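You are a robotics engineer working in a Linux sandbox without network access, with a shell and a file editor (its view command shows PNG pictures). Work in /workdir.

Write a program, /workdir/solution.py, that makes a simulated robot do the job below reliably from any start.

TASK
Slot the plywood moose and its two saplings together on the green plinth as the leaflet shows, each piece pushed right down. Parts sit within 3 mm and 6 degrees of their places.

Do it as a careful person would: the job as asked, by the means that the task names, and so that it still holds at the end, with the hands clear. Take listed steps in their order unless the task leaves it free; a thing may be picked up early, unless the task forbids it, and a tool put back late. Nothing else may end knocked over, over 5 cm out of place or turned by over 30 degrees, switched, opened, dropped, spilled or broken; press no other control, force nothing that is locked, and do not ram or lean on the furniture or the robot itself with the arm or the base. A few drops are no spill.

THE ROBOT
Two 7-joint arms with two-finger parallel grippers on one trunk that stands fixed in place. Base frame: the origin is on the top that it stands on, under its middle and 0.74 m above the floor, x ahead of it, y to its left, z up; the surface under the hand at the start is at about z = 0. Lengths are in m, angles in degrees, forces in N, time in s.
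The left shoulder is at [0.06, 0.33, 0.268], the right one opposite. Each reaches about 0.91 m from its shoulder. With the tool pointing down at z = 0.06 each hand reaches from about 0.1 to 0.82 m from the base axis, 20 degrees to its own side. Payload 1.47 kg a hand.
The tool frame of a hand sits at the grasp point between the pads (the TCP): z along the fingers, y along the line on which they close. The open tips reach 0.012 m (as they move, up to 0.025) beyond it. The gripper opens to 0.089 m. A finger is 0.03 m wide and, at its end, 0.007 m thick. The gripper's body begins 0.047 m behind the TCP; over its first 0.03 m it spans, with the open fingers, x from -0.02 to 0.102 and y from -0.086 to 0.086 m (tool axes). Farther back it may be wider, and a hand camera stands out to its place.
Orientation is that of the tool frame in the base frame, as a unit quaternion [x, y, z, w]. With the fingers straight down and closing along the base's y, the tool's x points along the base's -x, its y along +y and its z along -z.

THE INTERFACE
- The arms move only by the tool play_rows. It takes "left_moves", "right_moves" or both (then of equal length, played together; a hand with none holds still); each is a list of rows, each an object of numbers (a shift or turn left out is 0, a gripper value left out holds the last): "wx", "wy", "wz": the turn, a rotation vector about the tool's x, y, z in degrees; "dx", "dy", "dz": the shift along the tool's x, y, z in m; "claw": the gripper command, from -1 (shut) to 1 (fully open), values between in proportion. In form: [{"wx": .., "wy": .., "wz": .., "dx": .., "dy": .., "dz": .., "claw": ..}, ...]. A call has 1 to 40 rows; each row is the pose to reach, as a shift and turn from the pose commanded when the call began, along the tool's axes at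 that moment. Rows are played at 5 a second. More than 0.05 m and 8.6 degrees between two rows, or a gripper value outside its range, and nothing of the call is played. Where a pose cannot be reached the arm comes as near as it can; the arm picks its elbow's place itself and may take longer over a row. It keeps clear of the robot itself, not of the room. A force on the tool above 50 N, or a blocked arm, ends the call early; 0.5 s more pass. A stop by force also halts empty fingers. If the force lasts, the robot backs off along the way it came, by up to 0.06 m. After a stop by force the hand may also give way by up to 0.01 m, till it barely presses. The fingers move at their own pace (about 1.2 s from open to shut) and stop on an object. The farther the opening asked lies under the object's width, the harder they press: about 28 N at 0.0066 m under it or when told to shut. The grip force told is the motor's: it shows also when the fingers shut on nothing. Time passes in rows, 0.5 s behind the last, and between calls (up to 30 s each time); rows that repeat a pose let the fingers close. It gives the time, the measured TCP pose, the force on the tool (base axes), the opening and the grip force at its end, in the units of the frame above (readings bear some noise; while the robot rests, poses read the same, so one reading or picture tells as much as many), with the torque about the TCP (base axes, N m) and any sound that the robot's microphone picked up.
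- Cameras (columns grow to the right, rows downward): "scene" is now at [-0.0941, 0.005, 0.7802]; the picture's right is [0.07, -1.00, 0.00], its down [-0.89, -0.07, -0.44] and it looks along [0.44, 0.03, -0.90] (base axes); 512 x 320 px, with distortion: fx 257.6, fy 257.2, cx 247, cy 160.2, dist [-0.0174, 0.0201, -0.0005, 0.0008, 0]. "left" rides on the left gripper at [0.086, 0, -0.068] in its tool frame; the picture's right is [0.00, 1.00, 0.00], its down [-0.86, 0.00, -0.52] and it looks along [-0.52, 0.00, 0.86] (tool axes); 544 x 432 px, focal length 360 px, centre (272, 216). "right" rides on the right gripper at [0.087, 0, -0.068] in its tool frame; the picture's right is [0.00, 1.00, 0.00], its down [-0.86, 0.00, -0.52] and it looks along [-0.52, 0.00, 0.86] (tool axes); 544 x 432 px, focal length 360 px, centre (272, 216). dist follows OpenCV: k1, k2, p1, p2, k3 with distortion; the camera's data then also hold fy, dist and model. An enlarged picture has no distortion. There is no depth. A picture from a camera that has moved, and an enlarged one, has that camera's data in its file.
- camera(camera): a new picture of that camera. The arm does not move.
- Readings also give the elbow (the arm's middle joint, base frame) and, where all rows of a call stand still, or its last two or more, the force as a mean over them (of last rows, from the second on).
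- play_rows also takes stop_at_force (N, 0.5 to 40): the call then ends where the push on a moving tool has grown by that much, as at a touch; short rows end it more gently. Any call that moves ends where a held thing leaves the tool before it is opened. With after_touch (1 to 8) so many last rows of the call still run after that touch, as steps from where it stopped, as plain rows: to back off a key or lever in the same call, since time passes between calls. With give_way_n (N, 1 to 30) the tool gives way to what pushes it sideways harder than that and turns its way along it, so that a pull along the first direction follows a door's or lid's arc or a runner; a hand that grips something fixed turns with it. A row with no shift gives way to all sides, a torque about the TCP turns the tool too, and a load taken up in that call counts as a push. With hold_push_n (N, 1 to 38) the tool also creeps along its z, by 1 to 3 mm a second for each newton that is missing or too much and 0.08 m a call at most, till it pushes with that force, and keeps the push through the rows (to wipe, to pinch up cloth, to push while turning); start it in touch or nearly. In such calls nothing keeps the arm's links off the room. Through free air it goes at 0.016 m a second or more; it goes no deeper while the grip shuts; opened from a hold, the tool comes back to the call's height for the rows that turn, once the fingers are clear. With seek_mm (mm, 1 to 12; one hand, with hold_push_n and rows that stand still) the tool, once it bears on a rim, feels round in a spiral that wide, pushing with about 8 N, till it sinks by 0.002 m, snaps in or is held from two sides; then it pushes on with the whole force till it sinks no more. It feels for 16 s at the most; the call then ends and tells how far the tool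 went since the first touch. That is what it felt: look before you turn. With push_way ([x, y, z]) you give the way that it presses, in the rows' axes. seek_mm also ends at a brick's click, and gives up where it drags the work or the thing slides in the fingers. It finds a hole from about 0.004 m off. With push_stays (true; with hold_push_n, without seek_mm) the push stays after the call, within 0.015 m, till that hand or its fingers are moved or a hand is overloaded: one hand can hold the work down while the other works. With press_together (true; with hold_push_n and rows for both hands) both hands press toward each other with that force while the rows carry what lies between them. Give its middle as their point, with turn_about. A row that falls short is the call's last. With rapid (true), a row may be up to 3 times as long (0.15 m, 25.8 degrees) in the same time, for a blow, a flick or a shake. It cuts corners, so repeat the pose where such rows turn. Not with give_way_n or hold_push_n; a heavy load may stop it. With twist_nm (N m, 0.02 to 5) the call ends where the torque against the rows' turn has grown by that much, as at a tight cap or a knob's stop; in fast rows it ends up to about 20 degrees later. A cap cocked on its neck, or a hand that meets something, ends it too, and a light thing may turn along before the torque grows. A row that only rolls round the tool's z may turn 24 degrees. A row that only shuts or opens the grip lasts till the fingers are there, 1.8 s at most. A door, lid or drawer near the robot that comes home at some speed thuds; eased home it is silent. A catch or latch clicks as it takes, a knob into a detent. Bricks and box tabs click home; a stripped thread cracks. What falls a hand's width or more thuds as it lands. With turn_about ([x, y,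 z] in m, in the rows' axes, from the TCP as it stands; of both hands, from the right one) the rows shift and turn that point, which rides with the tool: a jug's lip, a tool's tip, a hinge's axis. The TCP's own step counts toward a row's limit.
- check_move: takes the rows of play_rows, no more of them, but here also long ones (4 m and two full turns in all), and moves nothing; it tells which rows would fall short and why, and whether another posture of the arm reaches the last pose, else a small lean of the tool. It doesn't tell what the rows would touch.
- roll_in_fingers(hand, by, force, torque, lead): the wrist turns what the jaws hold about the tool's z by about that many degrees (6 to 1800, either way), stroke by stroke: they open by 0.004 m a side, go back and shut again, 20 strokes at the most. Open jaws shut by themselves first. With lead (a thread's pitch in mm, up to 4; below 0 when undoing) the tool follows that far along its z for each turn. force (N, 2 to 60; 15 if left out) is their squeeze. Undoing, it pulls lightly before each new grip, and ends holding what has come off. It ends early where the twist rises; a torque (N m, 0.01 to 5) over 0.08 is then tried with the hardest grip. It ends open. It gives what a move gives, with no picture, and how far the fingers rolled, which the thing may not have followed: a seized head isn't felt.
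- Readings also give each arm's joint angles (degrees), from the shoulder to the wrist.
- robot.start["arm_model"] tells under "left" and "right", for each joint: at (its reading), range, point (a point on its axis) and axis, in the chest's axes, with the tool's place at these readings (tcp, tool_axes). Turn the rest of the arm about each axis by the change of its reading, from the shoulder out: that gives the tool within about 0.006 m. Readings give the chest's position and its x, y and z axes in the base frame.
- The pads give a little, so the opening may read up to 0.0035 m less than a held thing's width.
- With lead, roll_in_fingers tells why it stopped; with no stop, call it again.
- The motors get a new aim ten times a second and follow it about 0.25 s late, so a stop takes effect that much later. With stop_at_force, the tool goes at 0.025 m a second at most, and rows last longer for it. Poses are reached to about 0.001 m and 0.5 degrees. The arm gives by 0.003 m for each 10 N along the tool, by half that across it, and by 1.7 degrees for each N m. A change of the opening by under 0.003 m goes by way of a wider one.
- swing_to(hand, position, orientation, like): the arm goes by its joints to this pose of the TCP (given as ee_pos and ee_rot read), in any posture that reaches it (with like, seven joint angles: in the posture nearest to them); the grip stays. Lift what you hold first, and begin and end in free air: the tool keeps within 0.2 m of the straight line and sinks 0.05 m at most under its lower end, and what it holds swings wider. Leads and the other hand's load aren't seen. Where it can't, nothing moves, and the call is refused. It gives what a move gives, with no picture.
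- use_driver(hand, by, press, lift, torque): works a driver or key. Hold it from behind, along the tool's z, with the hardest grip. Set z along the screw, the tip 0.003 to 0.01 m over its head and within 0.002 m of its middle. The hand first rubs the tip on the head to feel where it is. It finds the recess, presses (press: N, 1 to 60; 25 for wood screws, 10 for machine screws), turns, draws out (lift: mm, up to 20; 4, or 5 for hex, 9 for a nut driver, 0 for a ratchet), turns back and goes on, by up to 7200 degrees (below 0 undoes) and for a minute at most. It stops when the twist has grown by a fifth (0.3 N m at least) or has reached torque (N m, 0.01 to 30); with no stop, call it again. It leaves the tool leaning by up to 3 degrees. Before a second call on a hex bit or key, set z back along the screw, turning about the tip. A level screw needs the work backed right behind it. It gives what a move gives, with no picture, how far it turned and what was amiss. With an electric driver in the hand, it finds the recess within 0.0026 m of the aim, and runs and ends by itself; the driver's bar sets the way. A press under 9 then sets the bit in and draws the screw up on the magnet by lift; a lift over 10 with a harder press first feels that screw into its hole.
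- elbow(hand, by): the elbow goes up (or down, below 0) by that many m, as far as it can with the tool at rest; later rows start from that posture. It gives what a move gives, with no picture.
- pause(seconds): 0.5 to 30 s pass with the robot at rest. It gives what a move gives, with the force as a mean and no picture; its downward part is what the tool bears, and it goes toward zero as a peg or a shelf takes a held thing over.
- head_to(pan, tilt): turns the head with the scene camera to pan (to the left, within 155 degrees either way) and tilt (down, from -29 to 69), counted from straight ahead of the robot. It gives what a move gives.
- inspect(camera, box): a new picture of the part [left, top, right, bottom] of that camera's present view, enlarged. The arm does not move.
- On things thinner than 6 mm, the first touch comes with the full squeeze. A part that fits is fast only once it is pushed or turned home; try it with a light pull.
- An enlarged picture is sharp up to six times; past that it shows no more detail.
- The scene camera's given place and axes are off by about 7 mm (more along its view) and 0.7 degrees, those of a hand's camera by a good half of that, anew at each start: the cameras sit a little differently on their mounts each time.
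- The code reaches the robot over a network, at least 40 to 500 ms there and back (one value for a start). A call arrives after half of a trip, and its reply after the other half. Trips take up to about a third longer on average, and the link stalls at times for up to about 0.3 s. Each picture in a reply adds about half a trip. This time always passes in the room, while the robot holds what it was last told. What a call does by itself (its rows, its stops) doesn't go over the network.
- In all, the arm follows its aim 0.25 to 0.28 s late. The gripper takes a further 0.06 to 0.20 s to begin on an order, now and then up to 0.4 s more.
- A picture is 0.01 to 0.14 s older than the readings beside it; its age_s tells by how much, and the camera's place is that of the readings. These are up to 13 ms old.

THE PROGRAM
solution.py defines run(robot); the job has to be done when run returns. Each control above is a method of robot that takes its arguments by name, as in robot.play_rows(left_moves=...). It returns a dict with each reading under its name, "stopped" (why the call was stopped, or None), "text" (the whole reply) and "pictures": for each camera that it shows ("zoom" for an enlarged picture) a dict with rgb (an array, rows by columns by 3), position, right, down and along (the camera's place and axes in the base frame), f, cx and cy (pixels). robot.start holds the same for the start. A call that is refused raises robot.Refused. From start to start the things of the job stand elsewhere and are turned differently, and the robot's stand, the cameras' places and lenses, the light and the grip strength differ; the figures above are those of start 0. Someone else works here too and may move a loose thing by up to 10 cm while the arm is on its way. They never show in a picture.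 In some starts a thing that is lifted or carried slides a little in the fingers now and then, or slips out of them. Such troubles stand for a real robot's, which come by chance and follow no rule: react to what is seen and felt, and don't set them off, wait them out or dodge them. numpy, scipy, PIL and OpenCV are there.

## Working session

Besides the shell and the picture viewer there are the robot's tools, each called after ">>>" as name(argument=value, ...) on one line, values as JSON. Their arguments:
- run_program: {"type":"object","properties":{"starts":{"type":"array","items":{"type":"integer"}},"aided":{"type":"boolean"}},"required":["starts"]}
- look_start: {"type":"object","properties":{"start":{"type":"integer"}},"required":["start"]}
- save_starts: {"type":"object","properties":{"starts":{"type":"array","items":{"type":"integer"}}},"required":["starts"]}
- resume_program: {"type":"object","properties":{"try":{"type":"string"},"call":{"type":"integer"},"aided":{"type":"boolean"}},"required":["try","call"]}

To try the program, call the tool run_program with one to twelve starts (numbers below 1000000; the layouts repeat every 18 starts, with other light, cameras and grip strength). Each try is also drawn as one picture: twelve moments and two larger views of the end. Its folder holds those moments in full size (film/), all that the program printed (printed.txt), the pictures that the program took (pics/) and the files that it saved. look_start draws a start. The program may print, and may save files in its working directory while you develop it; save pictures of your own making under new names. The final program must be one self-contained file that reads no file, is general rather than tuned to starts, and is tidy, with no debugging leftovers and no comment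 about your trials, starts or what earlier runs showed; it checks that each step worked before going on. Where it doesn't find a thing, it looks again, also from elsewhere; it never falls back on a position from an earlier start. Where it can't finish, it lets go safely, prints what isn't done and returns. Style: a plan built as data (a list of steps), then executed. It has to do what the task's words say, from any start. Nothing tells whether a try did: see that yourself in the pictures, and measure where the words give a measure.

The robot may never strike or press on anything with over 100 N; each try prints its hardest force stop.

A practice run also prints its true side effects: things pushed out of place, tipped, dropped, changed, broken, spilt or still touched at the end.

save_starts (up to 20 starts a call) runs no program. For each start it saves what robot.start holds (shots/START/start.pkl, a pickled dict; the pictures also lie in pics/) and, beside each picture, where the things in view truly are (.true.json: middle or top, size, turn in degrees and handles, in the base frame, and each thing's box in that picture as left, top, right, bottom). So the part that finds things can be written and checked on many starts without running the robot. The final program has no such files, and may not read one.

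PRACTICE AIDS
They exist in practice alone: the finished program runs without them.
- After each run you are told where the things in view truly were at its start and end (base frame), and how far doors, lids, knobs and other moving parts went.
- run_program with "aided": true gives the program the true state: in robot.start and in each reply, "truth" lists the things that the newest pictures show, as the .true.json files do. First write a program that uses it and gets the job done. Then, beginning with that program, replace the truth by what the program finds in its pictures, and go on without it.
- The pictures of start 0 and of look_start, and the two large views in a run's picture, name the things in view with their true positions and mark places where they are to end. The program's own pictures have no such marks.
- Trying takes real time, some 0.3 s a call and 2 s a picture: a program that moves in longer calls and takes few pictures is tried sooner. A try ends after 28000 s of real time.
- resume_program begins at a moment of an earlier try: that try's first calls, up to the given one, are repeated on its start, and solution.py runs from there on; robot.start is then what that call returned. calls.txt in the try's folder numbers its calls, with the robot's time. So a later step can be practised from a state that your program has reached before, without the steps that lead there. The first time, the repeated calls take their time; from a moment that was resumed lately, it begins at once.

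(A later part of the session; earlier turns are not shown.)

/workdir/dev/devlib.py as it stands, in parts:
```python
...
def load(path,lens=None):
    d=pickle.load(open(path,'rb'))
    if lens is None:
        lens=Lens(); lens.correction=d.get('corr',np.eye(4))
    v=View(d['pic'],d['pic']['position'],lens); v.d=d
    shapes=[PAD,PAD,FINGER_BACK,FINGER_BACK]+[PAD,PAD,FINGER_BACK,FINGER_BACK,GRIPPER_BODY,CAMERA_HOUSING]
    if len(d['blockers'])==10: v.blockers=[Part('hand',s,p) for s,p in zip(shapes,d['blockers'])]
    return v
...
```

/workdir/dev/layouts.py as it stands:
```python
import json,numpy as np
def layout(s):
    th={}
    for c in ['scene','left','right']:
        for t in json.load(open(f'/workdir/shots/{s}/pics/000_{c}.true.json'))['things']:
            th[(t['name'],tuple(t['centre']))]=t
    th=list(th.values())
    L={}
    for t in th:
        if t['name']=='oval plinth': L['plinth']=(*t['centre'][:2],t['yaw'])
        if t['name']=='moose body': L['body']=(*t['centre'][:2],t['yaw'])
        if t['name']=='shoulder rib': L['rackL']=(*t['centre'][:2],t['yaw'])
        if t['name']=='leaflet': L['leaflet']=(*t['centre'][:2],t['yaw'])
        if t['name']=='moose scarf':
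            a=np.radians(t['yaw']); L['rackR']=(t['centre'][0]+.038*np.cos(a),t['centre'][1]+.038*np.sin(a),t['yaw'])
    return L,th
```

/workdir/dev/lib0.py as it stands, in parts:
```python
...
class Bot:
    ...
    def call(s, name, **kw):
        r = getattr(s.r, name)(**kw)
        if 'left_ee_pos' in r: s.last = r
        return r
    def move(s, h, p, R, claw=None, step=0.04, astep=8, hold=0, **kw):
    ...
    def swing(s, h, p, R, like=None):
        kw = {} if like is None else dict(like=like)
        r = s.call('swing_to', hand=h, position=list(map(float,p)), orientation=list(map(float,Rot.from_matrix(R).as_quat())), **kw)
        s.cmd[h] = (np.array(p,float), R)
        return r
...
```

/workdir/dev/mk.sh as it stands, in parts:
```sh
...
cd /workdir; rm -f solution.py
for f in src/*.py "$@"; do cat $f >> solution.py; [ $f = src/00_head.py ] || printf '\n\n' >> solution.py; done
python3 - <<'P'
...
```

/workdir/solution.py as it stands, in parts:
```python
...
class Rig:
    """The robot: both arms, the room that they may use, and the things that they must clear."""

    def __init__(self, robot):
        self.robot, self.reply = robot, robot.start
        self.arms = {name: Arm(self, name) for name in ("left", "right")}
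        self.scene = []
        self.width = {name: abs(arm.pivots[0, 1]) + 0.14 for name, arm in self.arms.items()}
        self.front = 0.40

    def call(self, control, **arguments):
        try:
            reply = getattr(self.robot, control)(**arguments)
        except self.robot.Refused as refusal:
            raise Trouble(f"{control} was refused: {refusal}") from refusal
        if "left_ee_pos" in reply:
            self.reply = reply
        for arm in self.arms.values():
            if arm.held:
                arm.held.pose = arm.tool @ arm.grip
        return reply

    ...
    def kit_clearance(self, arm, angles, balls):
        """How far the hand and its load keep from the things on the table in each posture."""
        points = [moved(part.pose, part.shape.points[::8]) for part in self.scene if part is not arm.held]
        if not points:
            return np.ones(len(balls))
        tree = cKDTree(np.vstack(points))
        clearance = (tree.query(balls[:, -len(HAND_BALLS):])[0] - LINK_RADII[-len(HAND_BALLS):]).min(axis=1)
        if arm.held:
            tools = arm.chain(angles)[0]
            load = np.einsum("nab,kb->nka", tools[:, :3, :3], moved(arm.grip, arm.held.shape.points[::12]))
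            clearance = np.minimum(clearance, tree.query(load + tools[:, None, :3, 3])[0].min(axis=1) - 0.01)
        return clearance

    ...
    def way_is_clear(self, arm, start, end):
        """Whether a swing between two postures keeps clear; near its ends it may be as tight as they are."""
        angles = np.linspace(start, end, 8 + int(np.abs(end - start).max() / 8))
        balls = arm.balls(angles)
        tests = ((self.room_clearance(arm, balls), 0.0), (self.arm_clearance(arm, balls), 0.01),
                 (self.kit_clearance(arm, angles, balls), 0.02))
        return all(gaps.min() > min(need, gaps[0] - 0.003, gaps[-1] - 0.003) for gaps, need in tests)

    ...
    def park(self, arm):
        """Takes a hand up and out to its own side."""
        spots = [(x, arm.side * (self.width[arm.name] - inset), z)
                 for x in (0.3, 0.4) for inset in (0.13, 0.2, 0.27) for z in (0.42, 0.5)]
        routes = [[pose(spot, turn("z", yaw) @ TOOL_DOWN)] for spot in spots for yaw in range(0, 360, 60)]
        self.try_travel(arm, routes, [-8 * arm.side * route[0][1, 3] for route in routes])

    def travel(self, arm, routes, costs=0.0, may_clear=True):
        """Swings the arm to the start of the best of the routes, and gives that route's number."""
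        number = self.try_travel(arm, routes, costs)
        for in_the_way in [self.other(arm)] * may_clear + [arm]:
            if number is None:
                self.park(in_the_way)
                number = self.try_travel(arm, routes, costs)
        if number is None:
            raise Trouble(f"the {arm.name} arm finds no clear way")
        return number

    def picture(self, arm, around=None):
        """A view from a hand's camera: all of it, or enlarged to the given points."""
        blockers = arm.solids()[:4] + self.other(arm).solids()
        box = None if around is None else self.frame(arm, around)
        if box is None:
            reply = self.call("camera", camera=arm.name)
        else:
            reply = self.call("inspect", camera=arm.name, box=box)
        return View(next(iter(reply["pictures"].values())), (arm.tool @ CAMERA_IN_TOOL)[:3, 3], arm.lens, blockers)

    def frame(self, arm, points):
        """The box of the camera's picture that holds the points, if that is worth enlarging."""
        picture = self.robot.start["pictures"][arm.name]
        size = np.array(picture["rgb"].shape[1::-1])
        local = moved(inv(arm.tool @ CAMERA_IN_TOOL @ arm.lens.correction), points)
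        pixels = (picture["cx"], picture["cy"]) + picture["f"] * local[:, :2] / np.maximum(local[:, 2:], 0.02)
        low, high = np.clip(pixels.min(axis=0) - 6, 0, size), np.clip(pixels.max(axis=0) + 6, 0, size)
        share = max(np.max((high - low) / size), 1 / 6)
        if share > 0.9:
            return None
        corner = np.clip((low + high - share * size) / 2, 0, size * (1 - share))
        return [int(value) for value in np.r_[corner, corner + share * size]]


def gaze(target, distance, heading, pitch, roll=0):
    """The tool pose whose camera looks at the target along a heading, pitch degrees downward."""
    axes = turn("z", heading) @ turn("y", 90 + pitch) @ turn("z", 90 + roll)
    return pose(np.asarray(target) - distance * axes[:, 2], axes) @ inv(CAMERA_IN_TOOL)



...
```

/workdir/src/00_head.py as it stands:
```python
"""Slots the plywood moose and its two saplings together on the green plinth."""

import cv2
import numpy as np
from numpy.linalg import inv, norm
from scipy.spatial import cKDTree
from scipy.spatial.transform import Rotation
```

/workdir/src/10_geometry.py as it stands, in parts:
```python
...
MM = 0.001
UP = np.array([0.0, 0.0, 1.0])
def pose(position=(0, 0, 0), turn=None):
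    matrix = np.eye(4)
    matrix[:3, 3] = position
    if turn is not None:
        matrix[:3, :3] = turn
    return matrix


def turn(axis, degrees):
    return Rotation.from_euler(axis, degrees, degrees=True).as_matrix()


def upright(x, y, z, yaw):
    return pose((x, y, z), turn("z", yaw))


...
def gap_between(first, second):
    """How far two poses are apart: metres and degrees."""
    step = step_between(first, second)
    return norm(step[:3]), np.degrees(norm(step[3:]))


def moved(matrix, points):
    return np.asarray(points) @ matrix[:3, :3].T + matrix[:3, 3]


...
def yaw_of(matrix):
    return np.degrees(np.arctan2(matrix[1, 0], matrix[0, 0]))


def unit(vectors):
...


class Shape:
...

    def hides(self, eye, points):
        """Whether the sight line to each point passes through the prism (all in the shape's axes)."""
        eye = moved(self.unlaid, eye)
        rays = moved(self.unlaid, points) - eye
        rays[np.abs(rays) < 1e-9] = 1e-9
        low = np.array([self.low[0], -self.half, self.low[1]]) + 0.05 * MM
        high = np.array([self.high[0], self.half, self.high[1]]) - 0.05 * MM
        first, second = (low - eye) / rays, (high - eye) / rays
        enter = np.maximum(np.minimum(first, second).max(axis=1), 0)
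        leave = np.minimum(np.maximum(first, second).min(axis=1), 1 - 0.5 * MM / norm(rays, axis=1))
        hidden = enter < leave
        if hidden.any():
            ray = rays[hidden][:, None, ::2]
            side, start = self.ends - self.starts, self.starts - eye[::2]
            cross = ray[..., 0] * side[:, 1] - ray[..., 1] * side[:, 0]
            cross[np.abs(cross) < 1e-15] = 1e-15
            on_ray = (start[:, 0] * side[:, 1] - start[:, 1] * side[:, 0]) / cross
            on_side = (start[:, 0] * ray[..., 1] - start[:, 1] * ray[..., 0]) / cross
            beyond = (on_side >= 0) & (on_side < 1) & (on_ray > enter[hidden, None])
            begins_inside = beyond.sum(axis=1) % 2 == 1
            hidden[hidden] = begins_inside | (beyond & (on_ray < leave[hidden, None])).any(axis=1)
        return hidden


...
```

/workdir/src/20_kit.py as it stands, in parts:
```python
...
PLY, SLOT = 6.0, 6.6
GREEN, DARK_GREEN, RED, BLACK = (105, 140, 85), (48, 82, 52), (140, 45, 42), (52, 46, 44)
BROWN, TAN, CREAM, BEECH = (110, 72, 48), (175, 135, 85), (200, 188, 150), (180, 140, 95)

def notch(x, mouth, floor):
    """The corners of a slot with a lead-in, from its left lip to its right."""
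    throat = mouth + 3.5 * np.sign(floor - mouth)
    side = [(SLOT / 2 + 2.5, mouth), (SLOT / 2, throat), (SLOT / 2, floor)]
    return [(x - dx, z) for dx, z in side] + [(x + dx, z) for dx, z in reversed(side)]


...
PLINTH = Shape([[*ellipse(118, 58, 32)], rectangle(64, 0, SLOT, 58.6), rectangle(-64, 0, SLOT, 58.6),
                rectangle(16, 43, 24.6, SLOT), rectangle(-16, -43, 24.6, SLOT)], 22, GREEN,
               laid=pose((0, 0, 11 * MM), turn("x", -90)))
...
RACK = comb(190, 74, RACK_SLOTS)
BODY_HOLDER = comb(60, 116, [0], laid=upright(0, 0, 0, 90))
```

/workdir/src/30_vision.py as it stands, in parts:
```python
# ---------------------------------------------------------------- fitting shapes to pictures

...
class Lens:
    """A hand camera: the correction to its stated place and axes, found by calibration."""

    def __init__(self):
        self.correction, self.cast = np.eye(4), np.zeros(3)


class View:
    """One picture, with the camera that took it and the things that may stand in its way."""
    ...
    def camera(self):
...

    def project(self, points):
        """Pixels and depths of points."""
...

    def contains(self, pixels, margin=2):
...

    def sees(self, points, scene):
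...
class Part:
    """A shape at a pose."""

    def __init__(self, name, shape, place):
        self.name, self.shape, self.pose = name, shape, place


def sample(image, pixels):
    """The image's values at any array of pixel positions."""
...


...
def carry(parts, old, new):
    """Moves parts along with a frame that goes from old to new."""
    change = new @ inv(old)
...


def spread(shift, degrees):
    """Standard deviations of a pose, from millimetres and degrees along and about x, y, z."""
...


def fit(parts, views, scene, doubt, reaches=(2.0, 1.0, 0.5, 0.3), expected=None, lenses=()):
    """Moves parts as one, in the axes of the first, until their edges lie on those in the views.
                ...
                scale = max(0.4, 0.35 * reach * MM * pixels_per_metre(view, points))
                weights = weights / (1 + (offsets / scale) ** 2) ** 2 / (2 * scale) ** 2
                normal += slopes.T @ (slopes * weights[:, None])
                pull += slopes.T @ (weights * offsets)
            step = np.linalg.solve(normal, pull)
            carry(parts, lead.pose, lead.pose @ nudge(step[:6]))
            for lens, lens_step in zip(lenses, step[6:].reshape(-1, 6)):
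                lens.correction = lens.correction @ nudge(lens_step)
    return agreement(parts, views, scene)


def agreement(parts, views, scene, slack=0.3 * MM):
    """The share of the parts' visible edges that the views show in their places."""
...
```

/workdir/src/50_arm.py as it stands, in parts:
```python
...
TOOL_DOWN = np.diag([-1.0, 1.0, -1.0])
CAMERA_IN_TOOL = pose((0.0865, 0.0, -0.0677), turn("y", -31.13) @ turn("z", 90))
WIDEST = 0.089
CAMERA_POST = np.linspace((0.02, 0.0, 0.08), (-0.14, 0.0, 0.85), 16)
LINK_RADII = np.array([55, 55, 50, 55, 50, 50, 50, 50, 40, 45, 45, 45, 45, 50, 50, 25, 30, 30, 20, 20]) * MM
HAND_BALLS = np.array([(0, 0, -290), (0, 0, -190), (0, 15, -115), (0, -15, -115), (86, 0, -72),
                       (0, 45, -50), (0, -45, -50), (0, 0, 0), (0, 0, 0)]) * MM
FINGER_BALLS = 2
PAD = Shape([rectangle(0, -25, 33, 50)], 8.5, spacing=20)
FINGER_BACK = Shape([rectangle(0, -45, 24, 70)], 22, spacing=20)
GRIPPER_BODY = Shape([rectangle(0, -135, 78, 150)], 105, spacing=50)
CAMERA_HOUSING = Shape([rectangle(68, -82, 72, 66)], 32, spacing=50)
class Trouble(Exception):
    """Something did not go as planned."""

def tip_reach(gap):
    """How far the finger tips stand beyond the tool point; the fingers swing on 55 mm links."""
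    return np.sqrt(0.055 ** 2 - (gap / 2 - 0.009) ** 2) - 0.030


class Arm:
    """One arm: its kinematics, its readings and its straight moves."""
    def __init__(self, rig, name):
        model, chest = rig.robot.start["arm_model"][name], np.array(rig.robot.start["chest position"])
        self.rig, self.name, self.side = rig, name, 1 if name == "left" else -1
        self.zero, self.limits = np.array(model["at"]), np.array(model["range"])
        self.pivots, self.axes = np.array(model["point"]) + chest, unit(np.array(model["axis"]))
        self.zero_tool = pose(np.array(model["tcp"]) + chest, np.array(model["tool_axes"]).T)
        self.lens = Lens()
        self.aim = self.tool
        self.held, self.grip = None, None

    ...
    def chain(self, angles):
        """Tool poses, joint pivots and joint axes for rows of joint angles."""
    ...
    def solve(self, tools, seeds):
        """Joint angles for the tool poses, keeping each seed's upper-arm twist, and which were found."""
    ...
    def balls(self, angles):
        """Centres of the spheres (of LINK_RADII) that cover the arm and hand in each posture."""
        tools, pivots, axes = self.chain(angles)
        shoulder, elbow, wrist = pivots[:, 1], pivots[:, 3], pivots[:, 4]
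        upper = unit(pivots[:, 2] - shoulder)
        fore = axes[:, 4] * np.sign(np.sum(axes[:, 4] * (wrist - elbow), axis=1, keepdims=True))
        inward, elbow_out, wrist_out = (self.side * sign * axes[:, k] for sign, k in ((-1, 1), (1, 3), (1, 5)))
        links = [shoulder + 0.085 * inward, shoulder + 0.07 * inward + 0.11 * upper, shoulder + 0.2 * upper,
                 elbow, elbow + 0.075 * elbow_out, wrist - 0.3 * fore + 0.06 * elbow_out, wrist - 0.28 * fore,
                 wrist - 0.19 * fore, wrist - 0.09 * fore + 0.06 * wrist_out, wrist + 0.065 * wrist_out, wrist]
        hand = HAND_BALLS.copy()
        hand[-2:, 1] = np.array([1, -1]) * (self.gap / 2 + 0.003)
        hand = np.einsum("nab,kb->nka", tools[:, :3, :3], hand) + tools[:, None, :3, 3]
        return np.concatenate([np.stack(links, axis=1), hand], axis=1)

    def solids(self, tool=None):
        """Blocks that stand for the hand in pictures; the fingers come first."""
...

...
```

View /workdir/tmp/a.png

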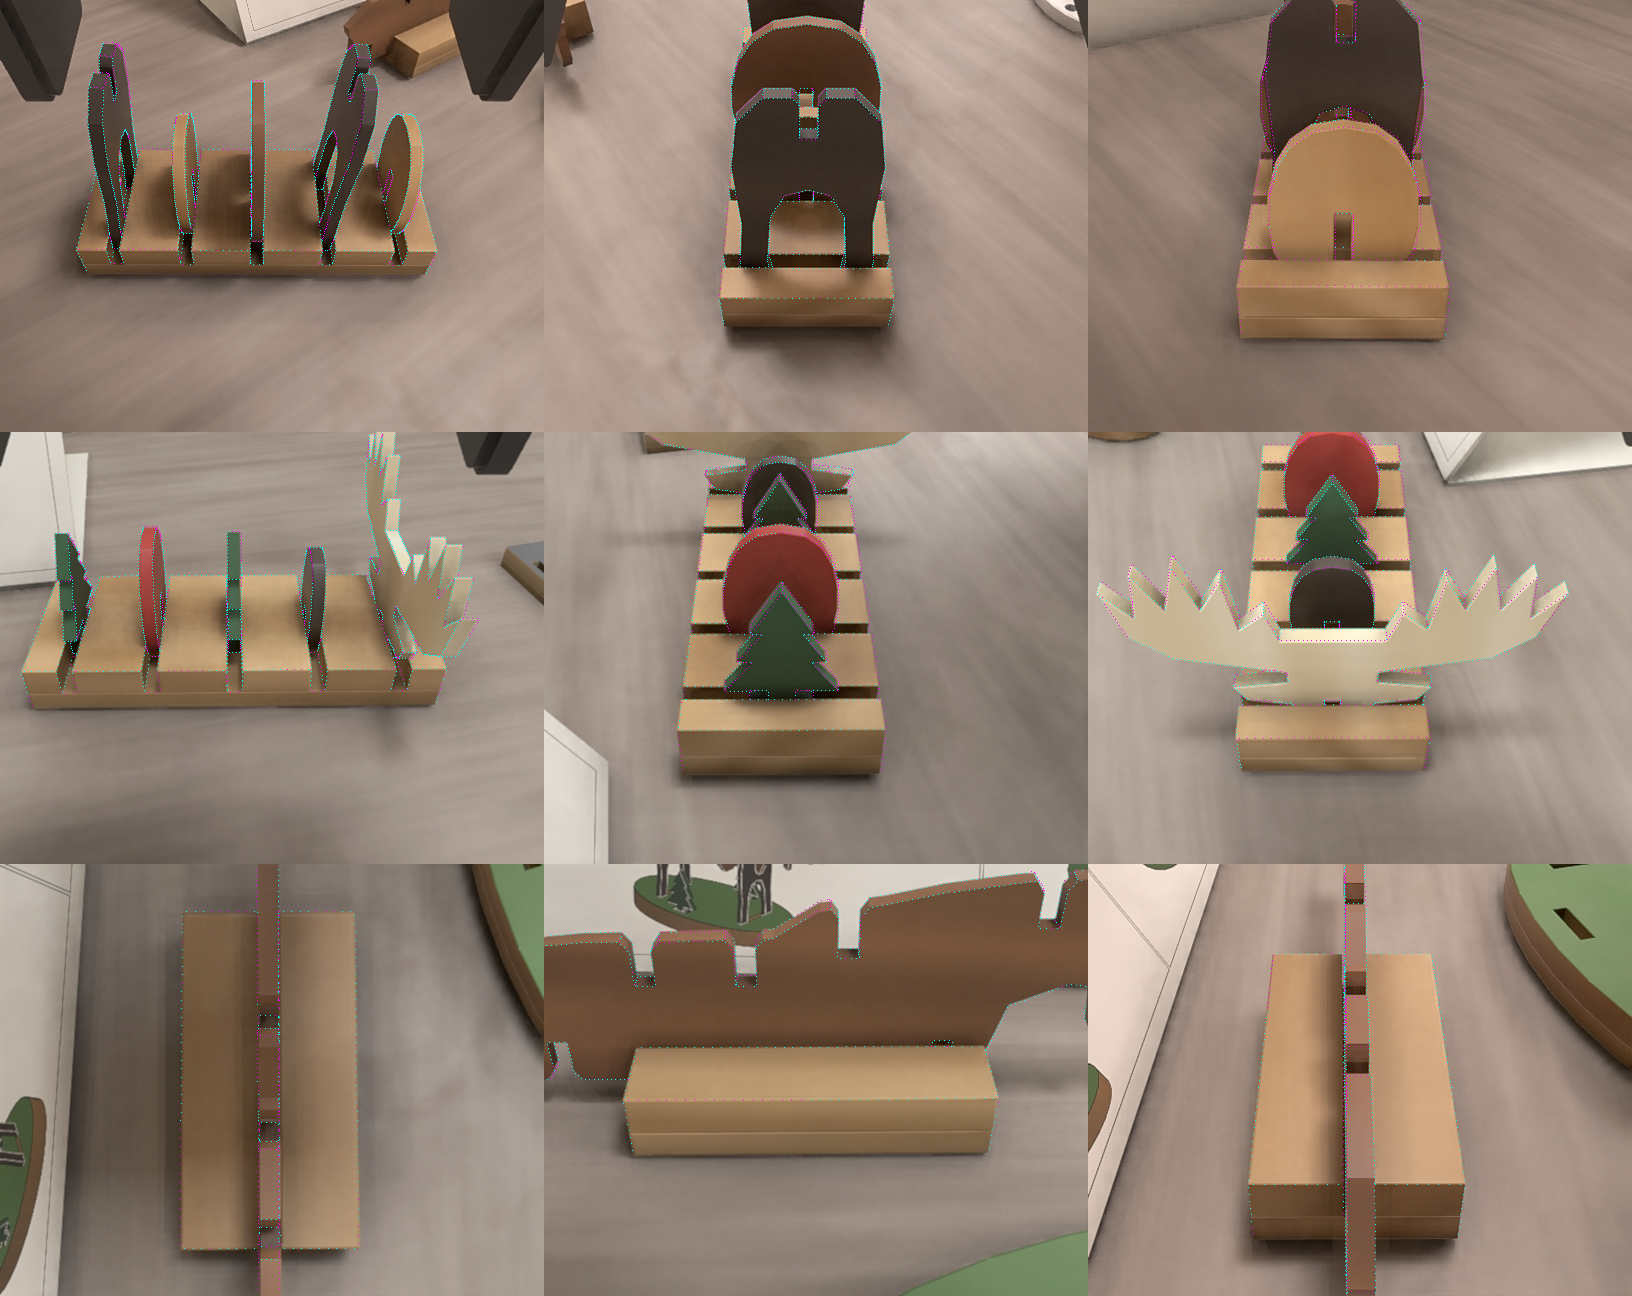

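```bash
cd /workdir; python3 - <<'E'
p='src/20_kit.py'; s=open(p).read()
i=s.index('GREEN, DARK_GREEN'); j=s.index('\n\n\ndef notch')
s=s[:i]+'''GREEN, DARK_GREEN, RED, BLACK = (89, 106, 69), (44, 59, 39), (127, 42, 36), (45, 36, 30)
BROWN, TAN, CREAM, BEECH = (88, 56, 39), (150, 106, 66), (170, 143, 113), (125, 93, 65)'''+s[j:]
open(p,'w').write(s)
E
cat > src/35_search.py <<'E'
# ---------------------------------------------------------------- recognising shapes

TABLE = np.array([(0.0, -0.7), (0.6, 0.8)])
FAIR_LIKENESS = 0.25


def tint(colours):
    """Colours as logarithms: red over green, blue over green, and brightness."""
    red, green, blue = np.moveaxis(np.log(np.asarray(colours, np.float32) + 8), -1, 0)
    return np.stack([red - green, blue - green, (red + green + blue) / 3], axis=-1)


def colour_match(view, colours, paint):
    """From 0 to 1: how well colours in a view fit a paint."""
    wanted = tint(paint)
    slack = np.array([0.1 + 0.25 * abs(wanted[0] - 0.2), 0.12, 0.6])
    return 1 / (1 + np.sum(((tint(colours) - view.lens.cast - wanted) / slack) ** 2, axis=-1) ** 2 / 4)


def skin_colours(view, part, scene):
    """The colours that the view shows where the part's surface should be."""
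    shape = part.shape
    facing = np.sum(unit(moved(inv(part.pose), view.camera[:3, 3]) - shape.skin) * shape.skin_normals, axis=1)
    points = moved(part.pose, shape.skin[facing > 0.35])
    points = points[view.sees(points, [part] + [other for other in scene if other is not part])]
    return sample(view.tones, view.project(points)[0]) if len(points) else np.zeros((0, 3))


def likeness(parts, views, scene):
    """From 0 to 1: how well the views show the parts in their places, by edges and by colour."""
    scene = list(parts) + [other for other in scene if other not in parts]
    matches = np.concatenate([colour_match(view, skin_colours(view, part, scene), part.shape.colour)
                              for view in views for part in parts])
    return agreement(parts, views, scene) * float(np.mean(matches)) if len(matches) >= 10 else 0.0


def level_map(view, height, area, cell, paint):
    """A level plane as the view shows it, on a grid: edge strength by doubled direction, and colour match."""
    x, y = np.meshgrid(*(np.arange(low, high, cell / 2) for low, high in area.T))
    pixels, depth = view.project(np.dstack([x, y, np.full_like(x, height)]))
    blurred = cv2.GaussianBlur(view.rgb, (0, 0), max(0.5, 0.3 * cell * view.focal / np.median(depth)))
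    colours = cv2.remap(blurred, pixels.astype(np.float32), None, cv2.INTER_LINEAR)
    levels = np.log(colours + 25)
    edges = np.sum((cv2.Sobel(levels, cv2.CV_32F, 1, 0) + 1j * cv2.Sobel(levels, cv2.CV_32F, 0, 1)) ** 2, axis=-1)
    edges /= np.abs(edges) + 0.5 ** 2
    layers = np.dstack([edges.real, edges.imag, colour_match(view, colours, paint)])
    return cv2.GaussianBlur((layers * view.contains(pixels, 4)[..., None]).astype(np.float32), (0, 0), 1.3)[::2, ::2]


def search(view, shape, area, posture=np.eye(4), cell=3 * MM, sweep=180, count=4):
    """Likely poses of a shape that rests on the table in a posture, by the edges and colour of its top face."""
    points, skin = moved(posture, shape.points), moved(posture, shape.skin)
    tangents, height = shape.tangents @ posture[:3, :3].T, points[:, 2].max()
    top = (points[:, 2] > height - 0.1 * MM) & (np.abs(tangents[:, 2]) < 0.1)
    points, tangents, skin = (a @ (1, 1j, 0) for a in (points[top], tangents[top], skin[skin[:, 2] > height - 0.1 * MM]))
    radius = int(np.abs(points).max() / cell) + 2
    area = area + np.array([[-1], [1]]) * radius * cell
    layers = level_map(view, height, area, cell, shape.colour)
    yaws = np.linspace(0, sweep, int(np.radians(sweep) * radius / 1.6) + 1, endpoint=False)
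    scores = []
    for spin in np.exp(1j * np.radians(yaws)):
        stamp = np.zeros((2 * radius + 1, 2 * radius + 1, 3), np.float32)
        normals = -(tangents * spin) ** 2
        for layer, (spots, values) in enumerate(((points, normals.real), (points, normals.imag), (skin, 0.4))):
            cells = np.rint(spots * spin / cell + radius * (1 + 1j))
            np.add.at(stamp, (cells.imag.astype(int), cells.real.astype(int), layer), values / len(spots))
        scores.append(cv2.matchTemplate(layers, stamp, cv2.TM_CCORR))
    scores, poses = np.array(scores), []
    for _ in range(count):
        k, row, column = np.unravel_index(scores.argmax(), scores.shape)
        poses.append(upright(*(area[0] + cell * (radius + np.array([column, row]))), 0, yaws[k]) @ posture)
        scores[:, max(row - 6, 0):row + 7, max(column - 6, 0):column + 7] = -1
    return poses


def best_fit(parts, starts, views, scene, doubt, reaches):
    """Fits parts from several starting poses of the first, keeps the best and gives its likeness.

    Where none is fair, the parts stay where they were.
    """
    lead, trials = parts[0], [(FAIR_LIKENESS, parts[0].pose)]
    for start in starts:
        carry(parts, lead.pose, start)
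        fit(parts, views, scene, doubt, reaches)
        trials.append((likeness(parts, views, scene), lead.pose))
    score, best = max(trials, key=lambda trial: trial[0])
    carry(parts, lead.pose, best)
    return score if score > FAIR_LIKENESS else 0.0
E
python3 - <<'E'
p='/workdir/src/30_vision.py'; s=open(p).read()
s=s.replace("    return agreement(parts, views, scene)\n\n\ndef agreement(parts, views, scene, slack=0.3 * MM):","\n\ndef agreement(parts, views, scene, slack=0.5 * MM):")
s=s.replace('''"""A hand camera: the correction to its stated place and axes, found by calibration."""''','''"""A hand camera: the correction to its stated place and axes, and its colour cast, found by calibration."""''')
open(p,'w').write(s)
E
cat > tmp/t.py <<'E'
import sys,time; sys.path.insert(0,'dev')
from devlib import *
from layouts import layout
for s in (1,2,4,6,7,9,11,16):
  L,th=layout(s)
  b=L['body']; a=np.radians(b[2]); L['holder']=(b[0]-.026*np.cos(a),b[1]-.026*np.sin(a),b[2])
  for c in 'rl':
    v=load(f'runs/010_start{s}/s{c}.pkl'); out=[]; t=time.time(); ts=0
    for n,sh,keys in (('P',PLINTH,['plinth']),('R',RACK,['rackL','rackR']),('H',BODY_HOLDER,['holder'])):
        t0=time.time(); ps=search(v,sh,TABLE); ts+=time.time()-t0
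        o=n+':'
        for p in ps:
            q=Part(n,sh,p); fit([q],[v],[],spread((4,4,5),(.4,.4,2)),(4,2,1)); sc=likeness([q],[v],[]); p=q.pose
            hit=[k for k in keys if norm(p[:2,3]-L[k][:2])<0.018 and abs((yaw_of(p)-L[k][2]+90)%180-90)<3]
            o+=f' {sc:.2f}'+('*' if hit else ' ')
        out.append(o)
    print(s,c,' | '.join(out),f'{ts:.1f} {time.time()-t:.1f}s')
E
python3 tmp/t.py
```

```text
1 r P: 0.80* 0.22  0.16  0.22  | R: 0.57* 0.41  0.35  0.33  | H: 0.36* 0.30  0.20  0.32  5.9 6.5s
1 l P: 0.88* 0.17  0.12  0.16  | R: 0.48* 0.34  0.37  0.47* | H: 0.67* 0.34  0.44  0.41  5.2 5.6s
2 r P: 0.12  0.06  0.09  0.05  | R: 0.10  0.09  0.12  0.05  | H: 0.24  0.17  0.16  0.15  6.2 7.1s
2 l P: 0.91* 0.17  0.17  0.11  | R: 0.48* 0.30  0.35* 0.39  | H: 0.73* 0.44  0.48  0.37  5.2 5.7s
4 r P: 0.91* 0.17  0.26  0.11  | R: 0.46* 0.50* 0.28  0.29  | H: 0.54* 0.39* 0.27  0.35  5.9 6.4s
4 l P: 0.84* 0.21  0.22  0.15  | R: 0.38* 0.20  0.19  0.20  | H: 0.47* 0.35  0.36  0.28  6.1 6.6s
6 r P: 0.77* 0.15  0.13  0.13  | R: 0.62* 0.43  0.38  0.28  | H: 0.28  0.31  0.25  0.17  5.8 6.3s
6 l P: 0.93* 0.19  0.12  0.16  | R: 0.47* 0.51* 0.33  0.30  | H: 0.56* 0.31  0.35  0.35  6.2 6.9s
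7 r P: 0.09  0.69* 0.07  0.03  | R: 0.40* 0.23  0.19  0.18* | H: 0.22  0.22  0.18  0.19  6.0 6.6s
7 l P: 0.91* 0.19  0.15  0.19  | R: 0.39* 0.25  0.36* 0.31  | H: 0.71* 0.48  0.50  0.25  5.7 6.4s
9 r P: 0.92* 0.18  0.17  0.14  | R: 0.37* 0.39* 0.22  0.22  | H: 0.51* 0.39  0.52* 0.29  6.4 7.3s
9 l P: 0.72* 0.19  0.10  0.14  | R: 0.28* 0.16  0.13  0.12  | H: 0.47* 0.29  0.15  0.23  6.1 6.6s
11 r P: 0.14  0.12  0.05  0.06  | R: 0.14  0.07  0.10  0.10  | H: 0.18  0.18  0.16  0.14  5.6 6.2s
11 l P: 0.95* 0.17  0.16  0.16  | R: 0.48* 0.30  0.34  0.41* | H: 0.64* 0.40* 0.41  0.25  6.4 7.1s
16 r P: 0.82* 0.19  0.13  0.17  | R: 0.44* 0.32  0.22  0.23  | H: 0.38* 0.25  0.16  0.27  5.8 6.4s
16 l P: 0.69* 0.18  0.10  0.16  | R: 0.47* 0.27  0.27  0.17  | H: 0.54* 0.32  0.24  0.23  5.6 6.2s
```

```bash
cd /workdir; python3 - <<'E'
p='src/30_vision.py'; s=open(p).read()
s=s.replace('''    """A shape at a pose."""

    def __init__(self, name, shape, place):
        self.name, self.shape, self.pose = name, shape, place
''','''    """A shape at a pose, and the part that it stands in."""

    def __init__(self, name, shape, place=None):
        self.name, self.shape, self.pose, self.support = name, shape, place, None

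    @property
    def corners(self):
        return moved(self.pose, self.shape.corners)
''')
open(p,'w').write(s)

p='src/50_arm.py'; s=open(p).read()
i=s.index('LINK_RADII ='); j=s.index('PAD = Shape')
s=s[:i]+'''HAND_BALLS = np.array([(0, 0, -290), (0, 0, -190), (0, 15, -115), (0, -15, -115), (86, 0, -72),
                       (0, 45, -50), (0, -45, -50), (0, 0, 5), (0, 0, 5)]) * MM
LINK_BALLS, LOAD_BALLS = 11, 24
RADII = np.array([55, 55, 50, 55, 50, 50, 50, 50, 40, 45, 45, 45, 45, 50, 50, 25, 30, 30, 20, 20]
                 + [10] * LOAD_BALLS) * MM
'''+s[j:]
s=s.replace('''        """Centres of the spheres (of LINK_RADII) that cover the arm and hand in each posture."""''','''        """Centres of the spheres (of RADII) that cover the arm, the hand and its load in each posture."""''')
s=s.replace('''        hand = np.einsum("nab,kb->nka", tools[:, :3, :3], hand) + tools[:, None, :3, 3]
''','''        load = moved(self.grip, self.held.shape.spaced(LOAD_BALLS)) if self.held else np.zeros((LOAD_BALLS, 3))
        hand = np.einsum("nab,kb->nka", tools[:, :3, :3], np.vstack([hand, load])) + tools[:, None, :3, 3]
''')
s=s.replace("        self.aim = self.tool\n        self.held","        self.aim, self.sweep = self.tool, np.zeros((0, 7))\n        self.held")
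s=s.replace('CAMERA_POST = np.linspace((0.02, 0.0, 0.08), (-0.14, 0.0, 0.85), 16)\n','')
open(p,'w').write(s)

p='src/10_geometry.py'; s=open(p).read()
s=s.replace('''    def hides(self''','''    def spaced(self, count):
        """So many points that are spread evenly over the edges."""
        chosen, gaps = [], norm(self.points, axis=1)
        for _ in range(count):
            chosen.append(self.points[gaps.argmax()])
            gaps = np.minimum(gaps if len(chosen) > 1 else np.inf, norm(self.points - chosen[-1], axis=1))
        return np.array(chosen)

    def hides(self''')
open(p,'w').write(s)

p='src/35_search.py'; s=open(p).read()
s=s.replace('''    area = area + np.array([[-1], [1]]) * radius * cell
''','''    grid = np.stack(np.meshgrid(*np.linspace(*area, 40).T, height), axis=-1).reshape(-1, 3)
    shown = grid[view.sees(grid, []), :2]
    if not len(shown):
        return []
    area = np.array([shown.min(axis=0), shown.max(axis=0)]) + np.array([[-1], [1]]) * (radius + 5) * cell
''')
open(p,'w').write(s)
p='src/00_head.py'; s=open(p).read()
s=s.replace('import cv2\n','from collections import namedtuple\nfrom itertools import product\n\nimport cv2\n').replace('from scipy.spatial import cKD','from scipy.optimize import linear_sum_assignment\nfrom scipy.spatial import cKD')
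open(p,'w').write(s)
E
cat > src/60_rig.py <<'E'
# ---------------------------------------------------------------- the robot in its room

CAMERA_POST = np.linspace((0.02, 0.0, 0.08), (-0.14, 0.0, 0.85), 16)
JOINT_WEIGHTS = np.array([2, 2, 2, 2, 2, 2, 1]) / 600
Posture = namedtuple("Posture", "route angles cost crowding")


class Rig:
    """The robot: both arms, the room that they may use, and the things that they must clear."""

    def __init__(self, robot):
        self.robot, self.reply = robot, robot.start
        self.arms = {name: Arm(self, name) for name in ("left", "right")}
        self.scene = []
        self.width = {name: abs(arm.pivots[0, 1]) + 0.14 for name, arm in self.arms.items()}
        self.front = 0.40

    def call(self, control, **arguments):
        try:
            reply = getattr(self.robot, control)(**arguments)
        except self.robot.Refused as refusal:
            raise Trouble(f"{control} was refused: {refusal}") from refusal
        if "left_ee_pos" in reply:
            self.reply = reply
        for arm in self.arms.values():
            if arm.held:
                arm.held.pose = arm.tool @ arm.grip
        return reply

    def other(self, arm):
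        return self.arms["right" if arm.name == "left" else "left"]

    def nearest_first(self, point):
        return sorted(self.arms.values(), key=lambda arm: -arm.side * point[1])

    def room_clearance(self, arm, balls):
        """How far each posture keeps from the walls, the leaflet, the table, the camera post and its own foot."""
        x, y, z = balls.transpose(2, 0, 1)
        leaflet = np.maximum(0.9 * (self.front + 0.45 * z - x), z - 0.28)
        post = cKDTree(CAMERA_POST).query(balls)[0] - 0.05
        room = np.minimum.reduce([self.width["left"] - y, self.width["right"] + y, leaflet, 0.66 - x, z + 0.02, post])
        foot = cKDTree(np.linspace(arm.pivots[0] * (1, 1, 0), arm.pivots[0], 6)).query(balls[:, LINK_BALLS:])[0] - 0.05
        room[:, LINK_BALLS:] = np.minimum(room[:, LINK_BALLS:], foot)
        return (room - RADII).min(axis=1)

    def arm_clearance(self, arm, balls):
        """How far each posture keeps from the other arm, as it stands and as it is about to move."""
        other = self.other(arm)
        angles = np.vstack([other.angles, other.sweep])
        centres = np.vstack([*other.balls(angles), other.pivots[0], other.pivots[0] * (1, 1, 0.5)])
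        radii = np.r_[np.tile(RADII, len(angles)), 0.065, 0.065]
        gaps = [cKDTree(centres[radii == radius]).query(balls)[0] - radius for radius in np.unique(radii)]
        return (np.min(gaps, axis=0) - RADII).min(axis=1)

    def kit_clearance(self, arm, balls):
        """How far the hand and its load keep from the things on the table in each posture."""
        loads = [each.held for each in self.arms.values()]
        points = [moved(part.pose, part.shape.points[::8]) for part in self.scene if part not in loads]
        gaps = cKDTree(np.vstack([-UP, *points])).query(balls[:, LINK_BALLS:], distance_upper_bound=0.2)[0]
        return (gaps - RADII[LINK_BALLS:]).min(axis=1)

    def postures(self, arm, routes, costs=0.0):
        """The postures in which the arm can follow routes (lists of tool poses, joined by straight moves)."""
        def tightness(clearance):
            return np.where(clearance < 0, np.inf, np.maximum(0, 1 - clearance / 0.04) ** 2)

        routes = np.array(routes)
        seeds = arm.seeds(routes[:, 0])
        numbers = np.repeat(np.arange(len(routes)), seeds.shape[1])
        cost = np.broadcast_to(costs, len(routes))[numbers].astype(float)
        crowding, trail = np.zeros(len(cost)), seeds.reshape(-1, 1, 7)
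        for k in range(routes.shape[1]):
            angles, found = arm.solve(routes[numbers, k], trail[:, -1])
            margins = np.minimum(angles - arm.limits[:, 0], arm.limits[:, 1] - angles) + (0, 0, 0, 5, 0, 0, -5)
            keep = found & (margins.min(axis=1) > 7) & ((k == 0) | (np.abs(angles - trail[:, -1]).max(axis=1) < 90))
            if not keep.any():
                return []
            trail = np.concatenate([trail, angles[:, None]], axis=1)
            numbers, cost, crowding, trail, angles, margins = (
                table[keep] for table in (numbers, cost, crowding, trail, angles, margins))
            balls = arm.balls(angles)
            crowding += tightness(self.arm_clearance(arm, balls) - 0.02)
            cost += tightness(self.room_clearance(arm, balls)) + (tightness(self.kit_clearance(arm, balls)) if k == 0 else 0)
            cost += np.sum(np.maximum(0, 1 - margins / 30) ** 2, axis=1)
            cost += np.maximum(0, 1 - np.abs(angles[:, 5]) / 30) + np.maximum(0, 1 - angles[:, 3] / 40)
        first = trail[:, 1]
        cost += 0.5 * (first[:, 2] / 60) ** 2 + 0.6 * (first[:, 5] < 0) + np.abs(first - arm.angles) @ JOINT_WEIGHTS
        return [Posture(numbers[k], trail[k, 1:], cost[k], crowding[k]) for k in np.argsort(cost) if cost[k] < np.inf]

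    def way_is_clear(self, arm, start, end, strict=False):
        """Whether a swing between two postures keeps clear; near its ends it may be as tight as they are."""
        angles = np.linspace(start, end, 8 + int(np.abs(end - start).max() / 6))
        path = arm.chain(angles)[0][:, :3, 3]
        straight = np.linspace(path[0], path[-1], len(path))
        if path[:, 2].min() < straight[:, 2].min() - 0.04 or cKDTree(straight).query(path)[0].max() > 0.18:
            return False
        balls = arm.balls(angles)
        for clearance, need in ((self.room_clearance, 0.0), (self.kit_clearance, 0.02), (self.arm_clearance, 0.01)):
            gaps = clearance(arm, balls)
            if gaps.min() < min(need, gaps[0] - 0.003, need if strict else gaps[-1] - 0.003):
                return False
        return True

    def detour(self, arm, end):
        """A posture by way of which two clear swings lead to the end, or None."""
        start, dice = arm.angles, np.random.default_rng(0)
        ways = start + (end - start) * dice.uniform(-0.1, 1.1, (120, 1)) + dice.normal(size=(120, 7)) * (25, 15, 25, 25, 10, 25, 30)
        ways = np.clip(ways - (0, 0, 0, 20, 0, 0, 0), arm.limits[:, 0] + 12, arm.limits[:, 1] - 12)
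        lengths = (np.abs(ways - start) + np.abs(ways - end)) @ JOINT_WEIGHTS
        return next((way for way in ways[np.argsort(lengths)]
                     if self.way_is_clear(arm, start, way, strict=True) and self.way_is_clear(arm, way, end)), None)

    def swing(self, arm, angles, tool=None):
        tool = arm.chain(angles[None])[0][0] if tool is None else tool
        arm.aim = arm.tool
        reply = self.call("swing_to", hand=arm.name, position=tool[:3, 3].tolist(), like=angles.tolist(),
                          orientation=Rotation.from_matrix(tool[:3, :3]).as_quat().tolist())
        arrived = not reply["stopped"] and gap_between(arm.tool, tool)[0] < 0.01
        arm.aim = tool if arrived else arm.tool
        if not arrived:
            raise Trouble(f"the {arm.name} arm was stopped on its way: {reply['stopped']}")

    def try_travel(self, arm, routes, postures):
        """Swings to the best of the postures to which a way is found, and gives that posture."""
        postures = sorted((each for each in postures if each.crowding < np.inf), key=lambda each: each.cost + each.crowding)
        for batch in (postures[:6], postures[6:30]):
            direct = next((each for each in batch if self.way_is_clear(arm, arm.angles, each.angles[0])), None)
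            for posture in [direct] if direct else batch[:3]:
                way = None if direct else self.detour(arm, posture.angles[0])
                if direct or way is not None:
                    if way is not None:
                        self.swing(arm, way)
                    self.swing(arm, posture.angles[0], routes[posture.route][0])
                    return posture
        return None

    def park(self, arm):
        """Takes a hand up and out to its own side."""
        spots = [(x, arm.side * (self.width[arm.name] - inset), z)
                 for x in (0.3, 0.4) for inset in (0.13, 0.2, 0.27) for z in (0.42, 0.5)]
        routes = [[pose(spot, turn("z", yaw) @ TOOL_DOWN)] for spot in spots for yaw in range(0, 360, 60)]
        self.try_travel(arm, routes, self.postures(arm, routes, [-8 * arm.side * route[0][1, 3] for route in routes]))

    def travel(self, arm, routes, costs=0.0, may_clear=True):
        """Swings the arm to the start of the best of the routes, after clearing the other arm away if that helps."""
        postures = self.postures(arm, routes, costs)
        may_clear = may_clear and bool(postures)
        hampered = may_clear and min(each.cost + each.crowding for each in postures) > postures[0].cost + 1.5
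        posture = None if hampered else self.try_travel(arm, routes, postures)
        if posture is None and may_clear:
            self.park(self.other(arm))
            posture = self.try_travel(arm, routes, self.postures(arm, routes, costs))
        if posture is None:
            raise NoWay(f"the {arm.name} arm finds no clear way")
        return posture

    def aim_camera(self, arm, target, distances, headings, pitches, cost_of=lambda eye: 0.0, may_clear=True):
        """Takes a hand to where its camera looks at the target; the values listed first are preferred."""
        routes, costs = [], []
        for (i, distance), (j, heading), (k, pitch) in product(*map(enumerate, (distances, headings, pitches))):
            tools = [gaze(target, distance, heading, pitch, roll) for roll in (0, 180)]
            cost = cost_of((tools[0] @ CAMERA_IN_TOOL)[:3, 3]) + i / len(distances) + j / len(headings) + k / len(pitches)
            for tool in tools:
                if tool[2, 3] > 0.14:
                    routes.append([tool])
                    costs.append(cost)
        self.travel(arm, routes, costs, may_clear)
        self.call("pause", seconds=0.5)

    def picture(self, arm, around=None):
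        """A view from a hand's camera: all of it, or enlarged to the given points."""
        box = None if around is None else self.frame(arm, around)
        if box is None:
            reply = self.call("camera", camera=arm.name)
        else:
            reply = self.call("inspect", camera=arm.name, box=box)
        blockers = arm.solids()[:4] + self.other(arm).solids()
        return View(next(iter(reply["pictures"].values())), (arm.tool @ CAMERA_IN_TOOL)[:3, 3], arm.lens, blockers)

    def frame(self, arm, points):
        """The box of the camera's picture that holds the points, if that is worth enlarging."""
        picture = self.robot.start["pictures"][arm.name]
        size = np.array(picture["rgb"].shape[1::-1])
        local = moved(inv(arm.tool @ CAMERA_IN_TOOL @ arm.lens.correction), points)
        pixels = (picture["cx"], picture["cy"]) + picture["f"] * local[:, :2] / np.maximum(local[:, 2:], 0.02)
        low, high = np.clip(pixels.min(axis=0) - 12, 0, size), np.clip(pixels.max(axis=0) + 12, 0, size)
        share = max(np.max((high - low) / size), 1 / 6)
        if share > 0.9:
            return None
        corner = np.clip((low + high - share * size) / 2, 0, size * (1 - share))
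        return [int(value) for value in np.r_[corner, corner + share * size]]


def gaze(target, distance, heading, pitch, roll=0):
    """The tool pose whose camera looks at the target along a heading, pitch degrees downward."""
    axes = turn("z", heading) @ turn("y", 90 + pitch) @ turn("z", 90 + roll)
    return pose(np.asarray(target) - distance * axes[:, 2], axes) @ inv(CAMERA_IN_TOOL)
E
python3 - <<'E'
p='/workdir/src/50_arm.py'; s=open(p).read()
s=s.replace('''def tip_reach''','''class NoWay(Trouble):
    """An arm cannot get to where it should."""


def tip_reach''')
open(p,'w').write(s)
E
```

```text
(no output)
```

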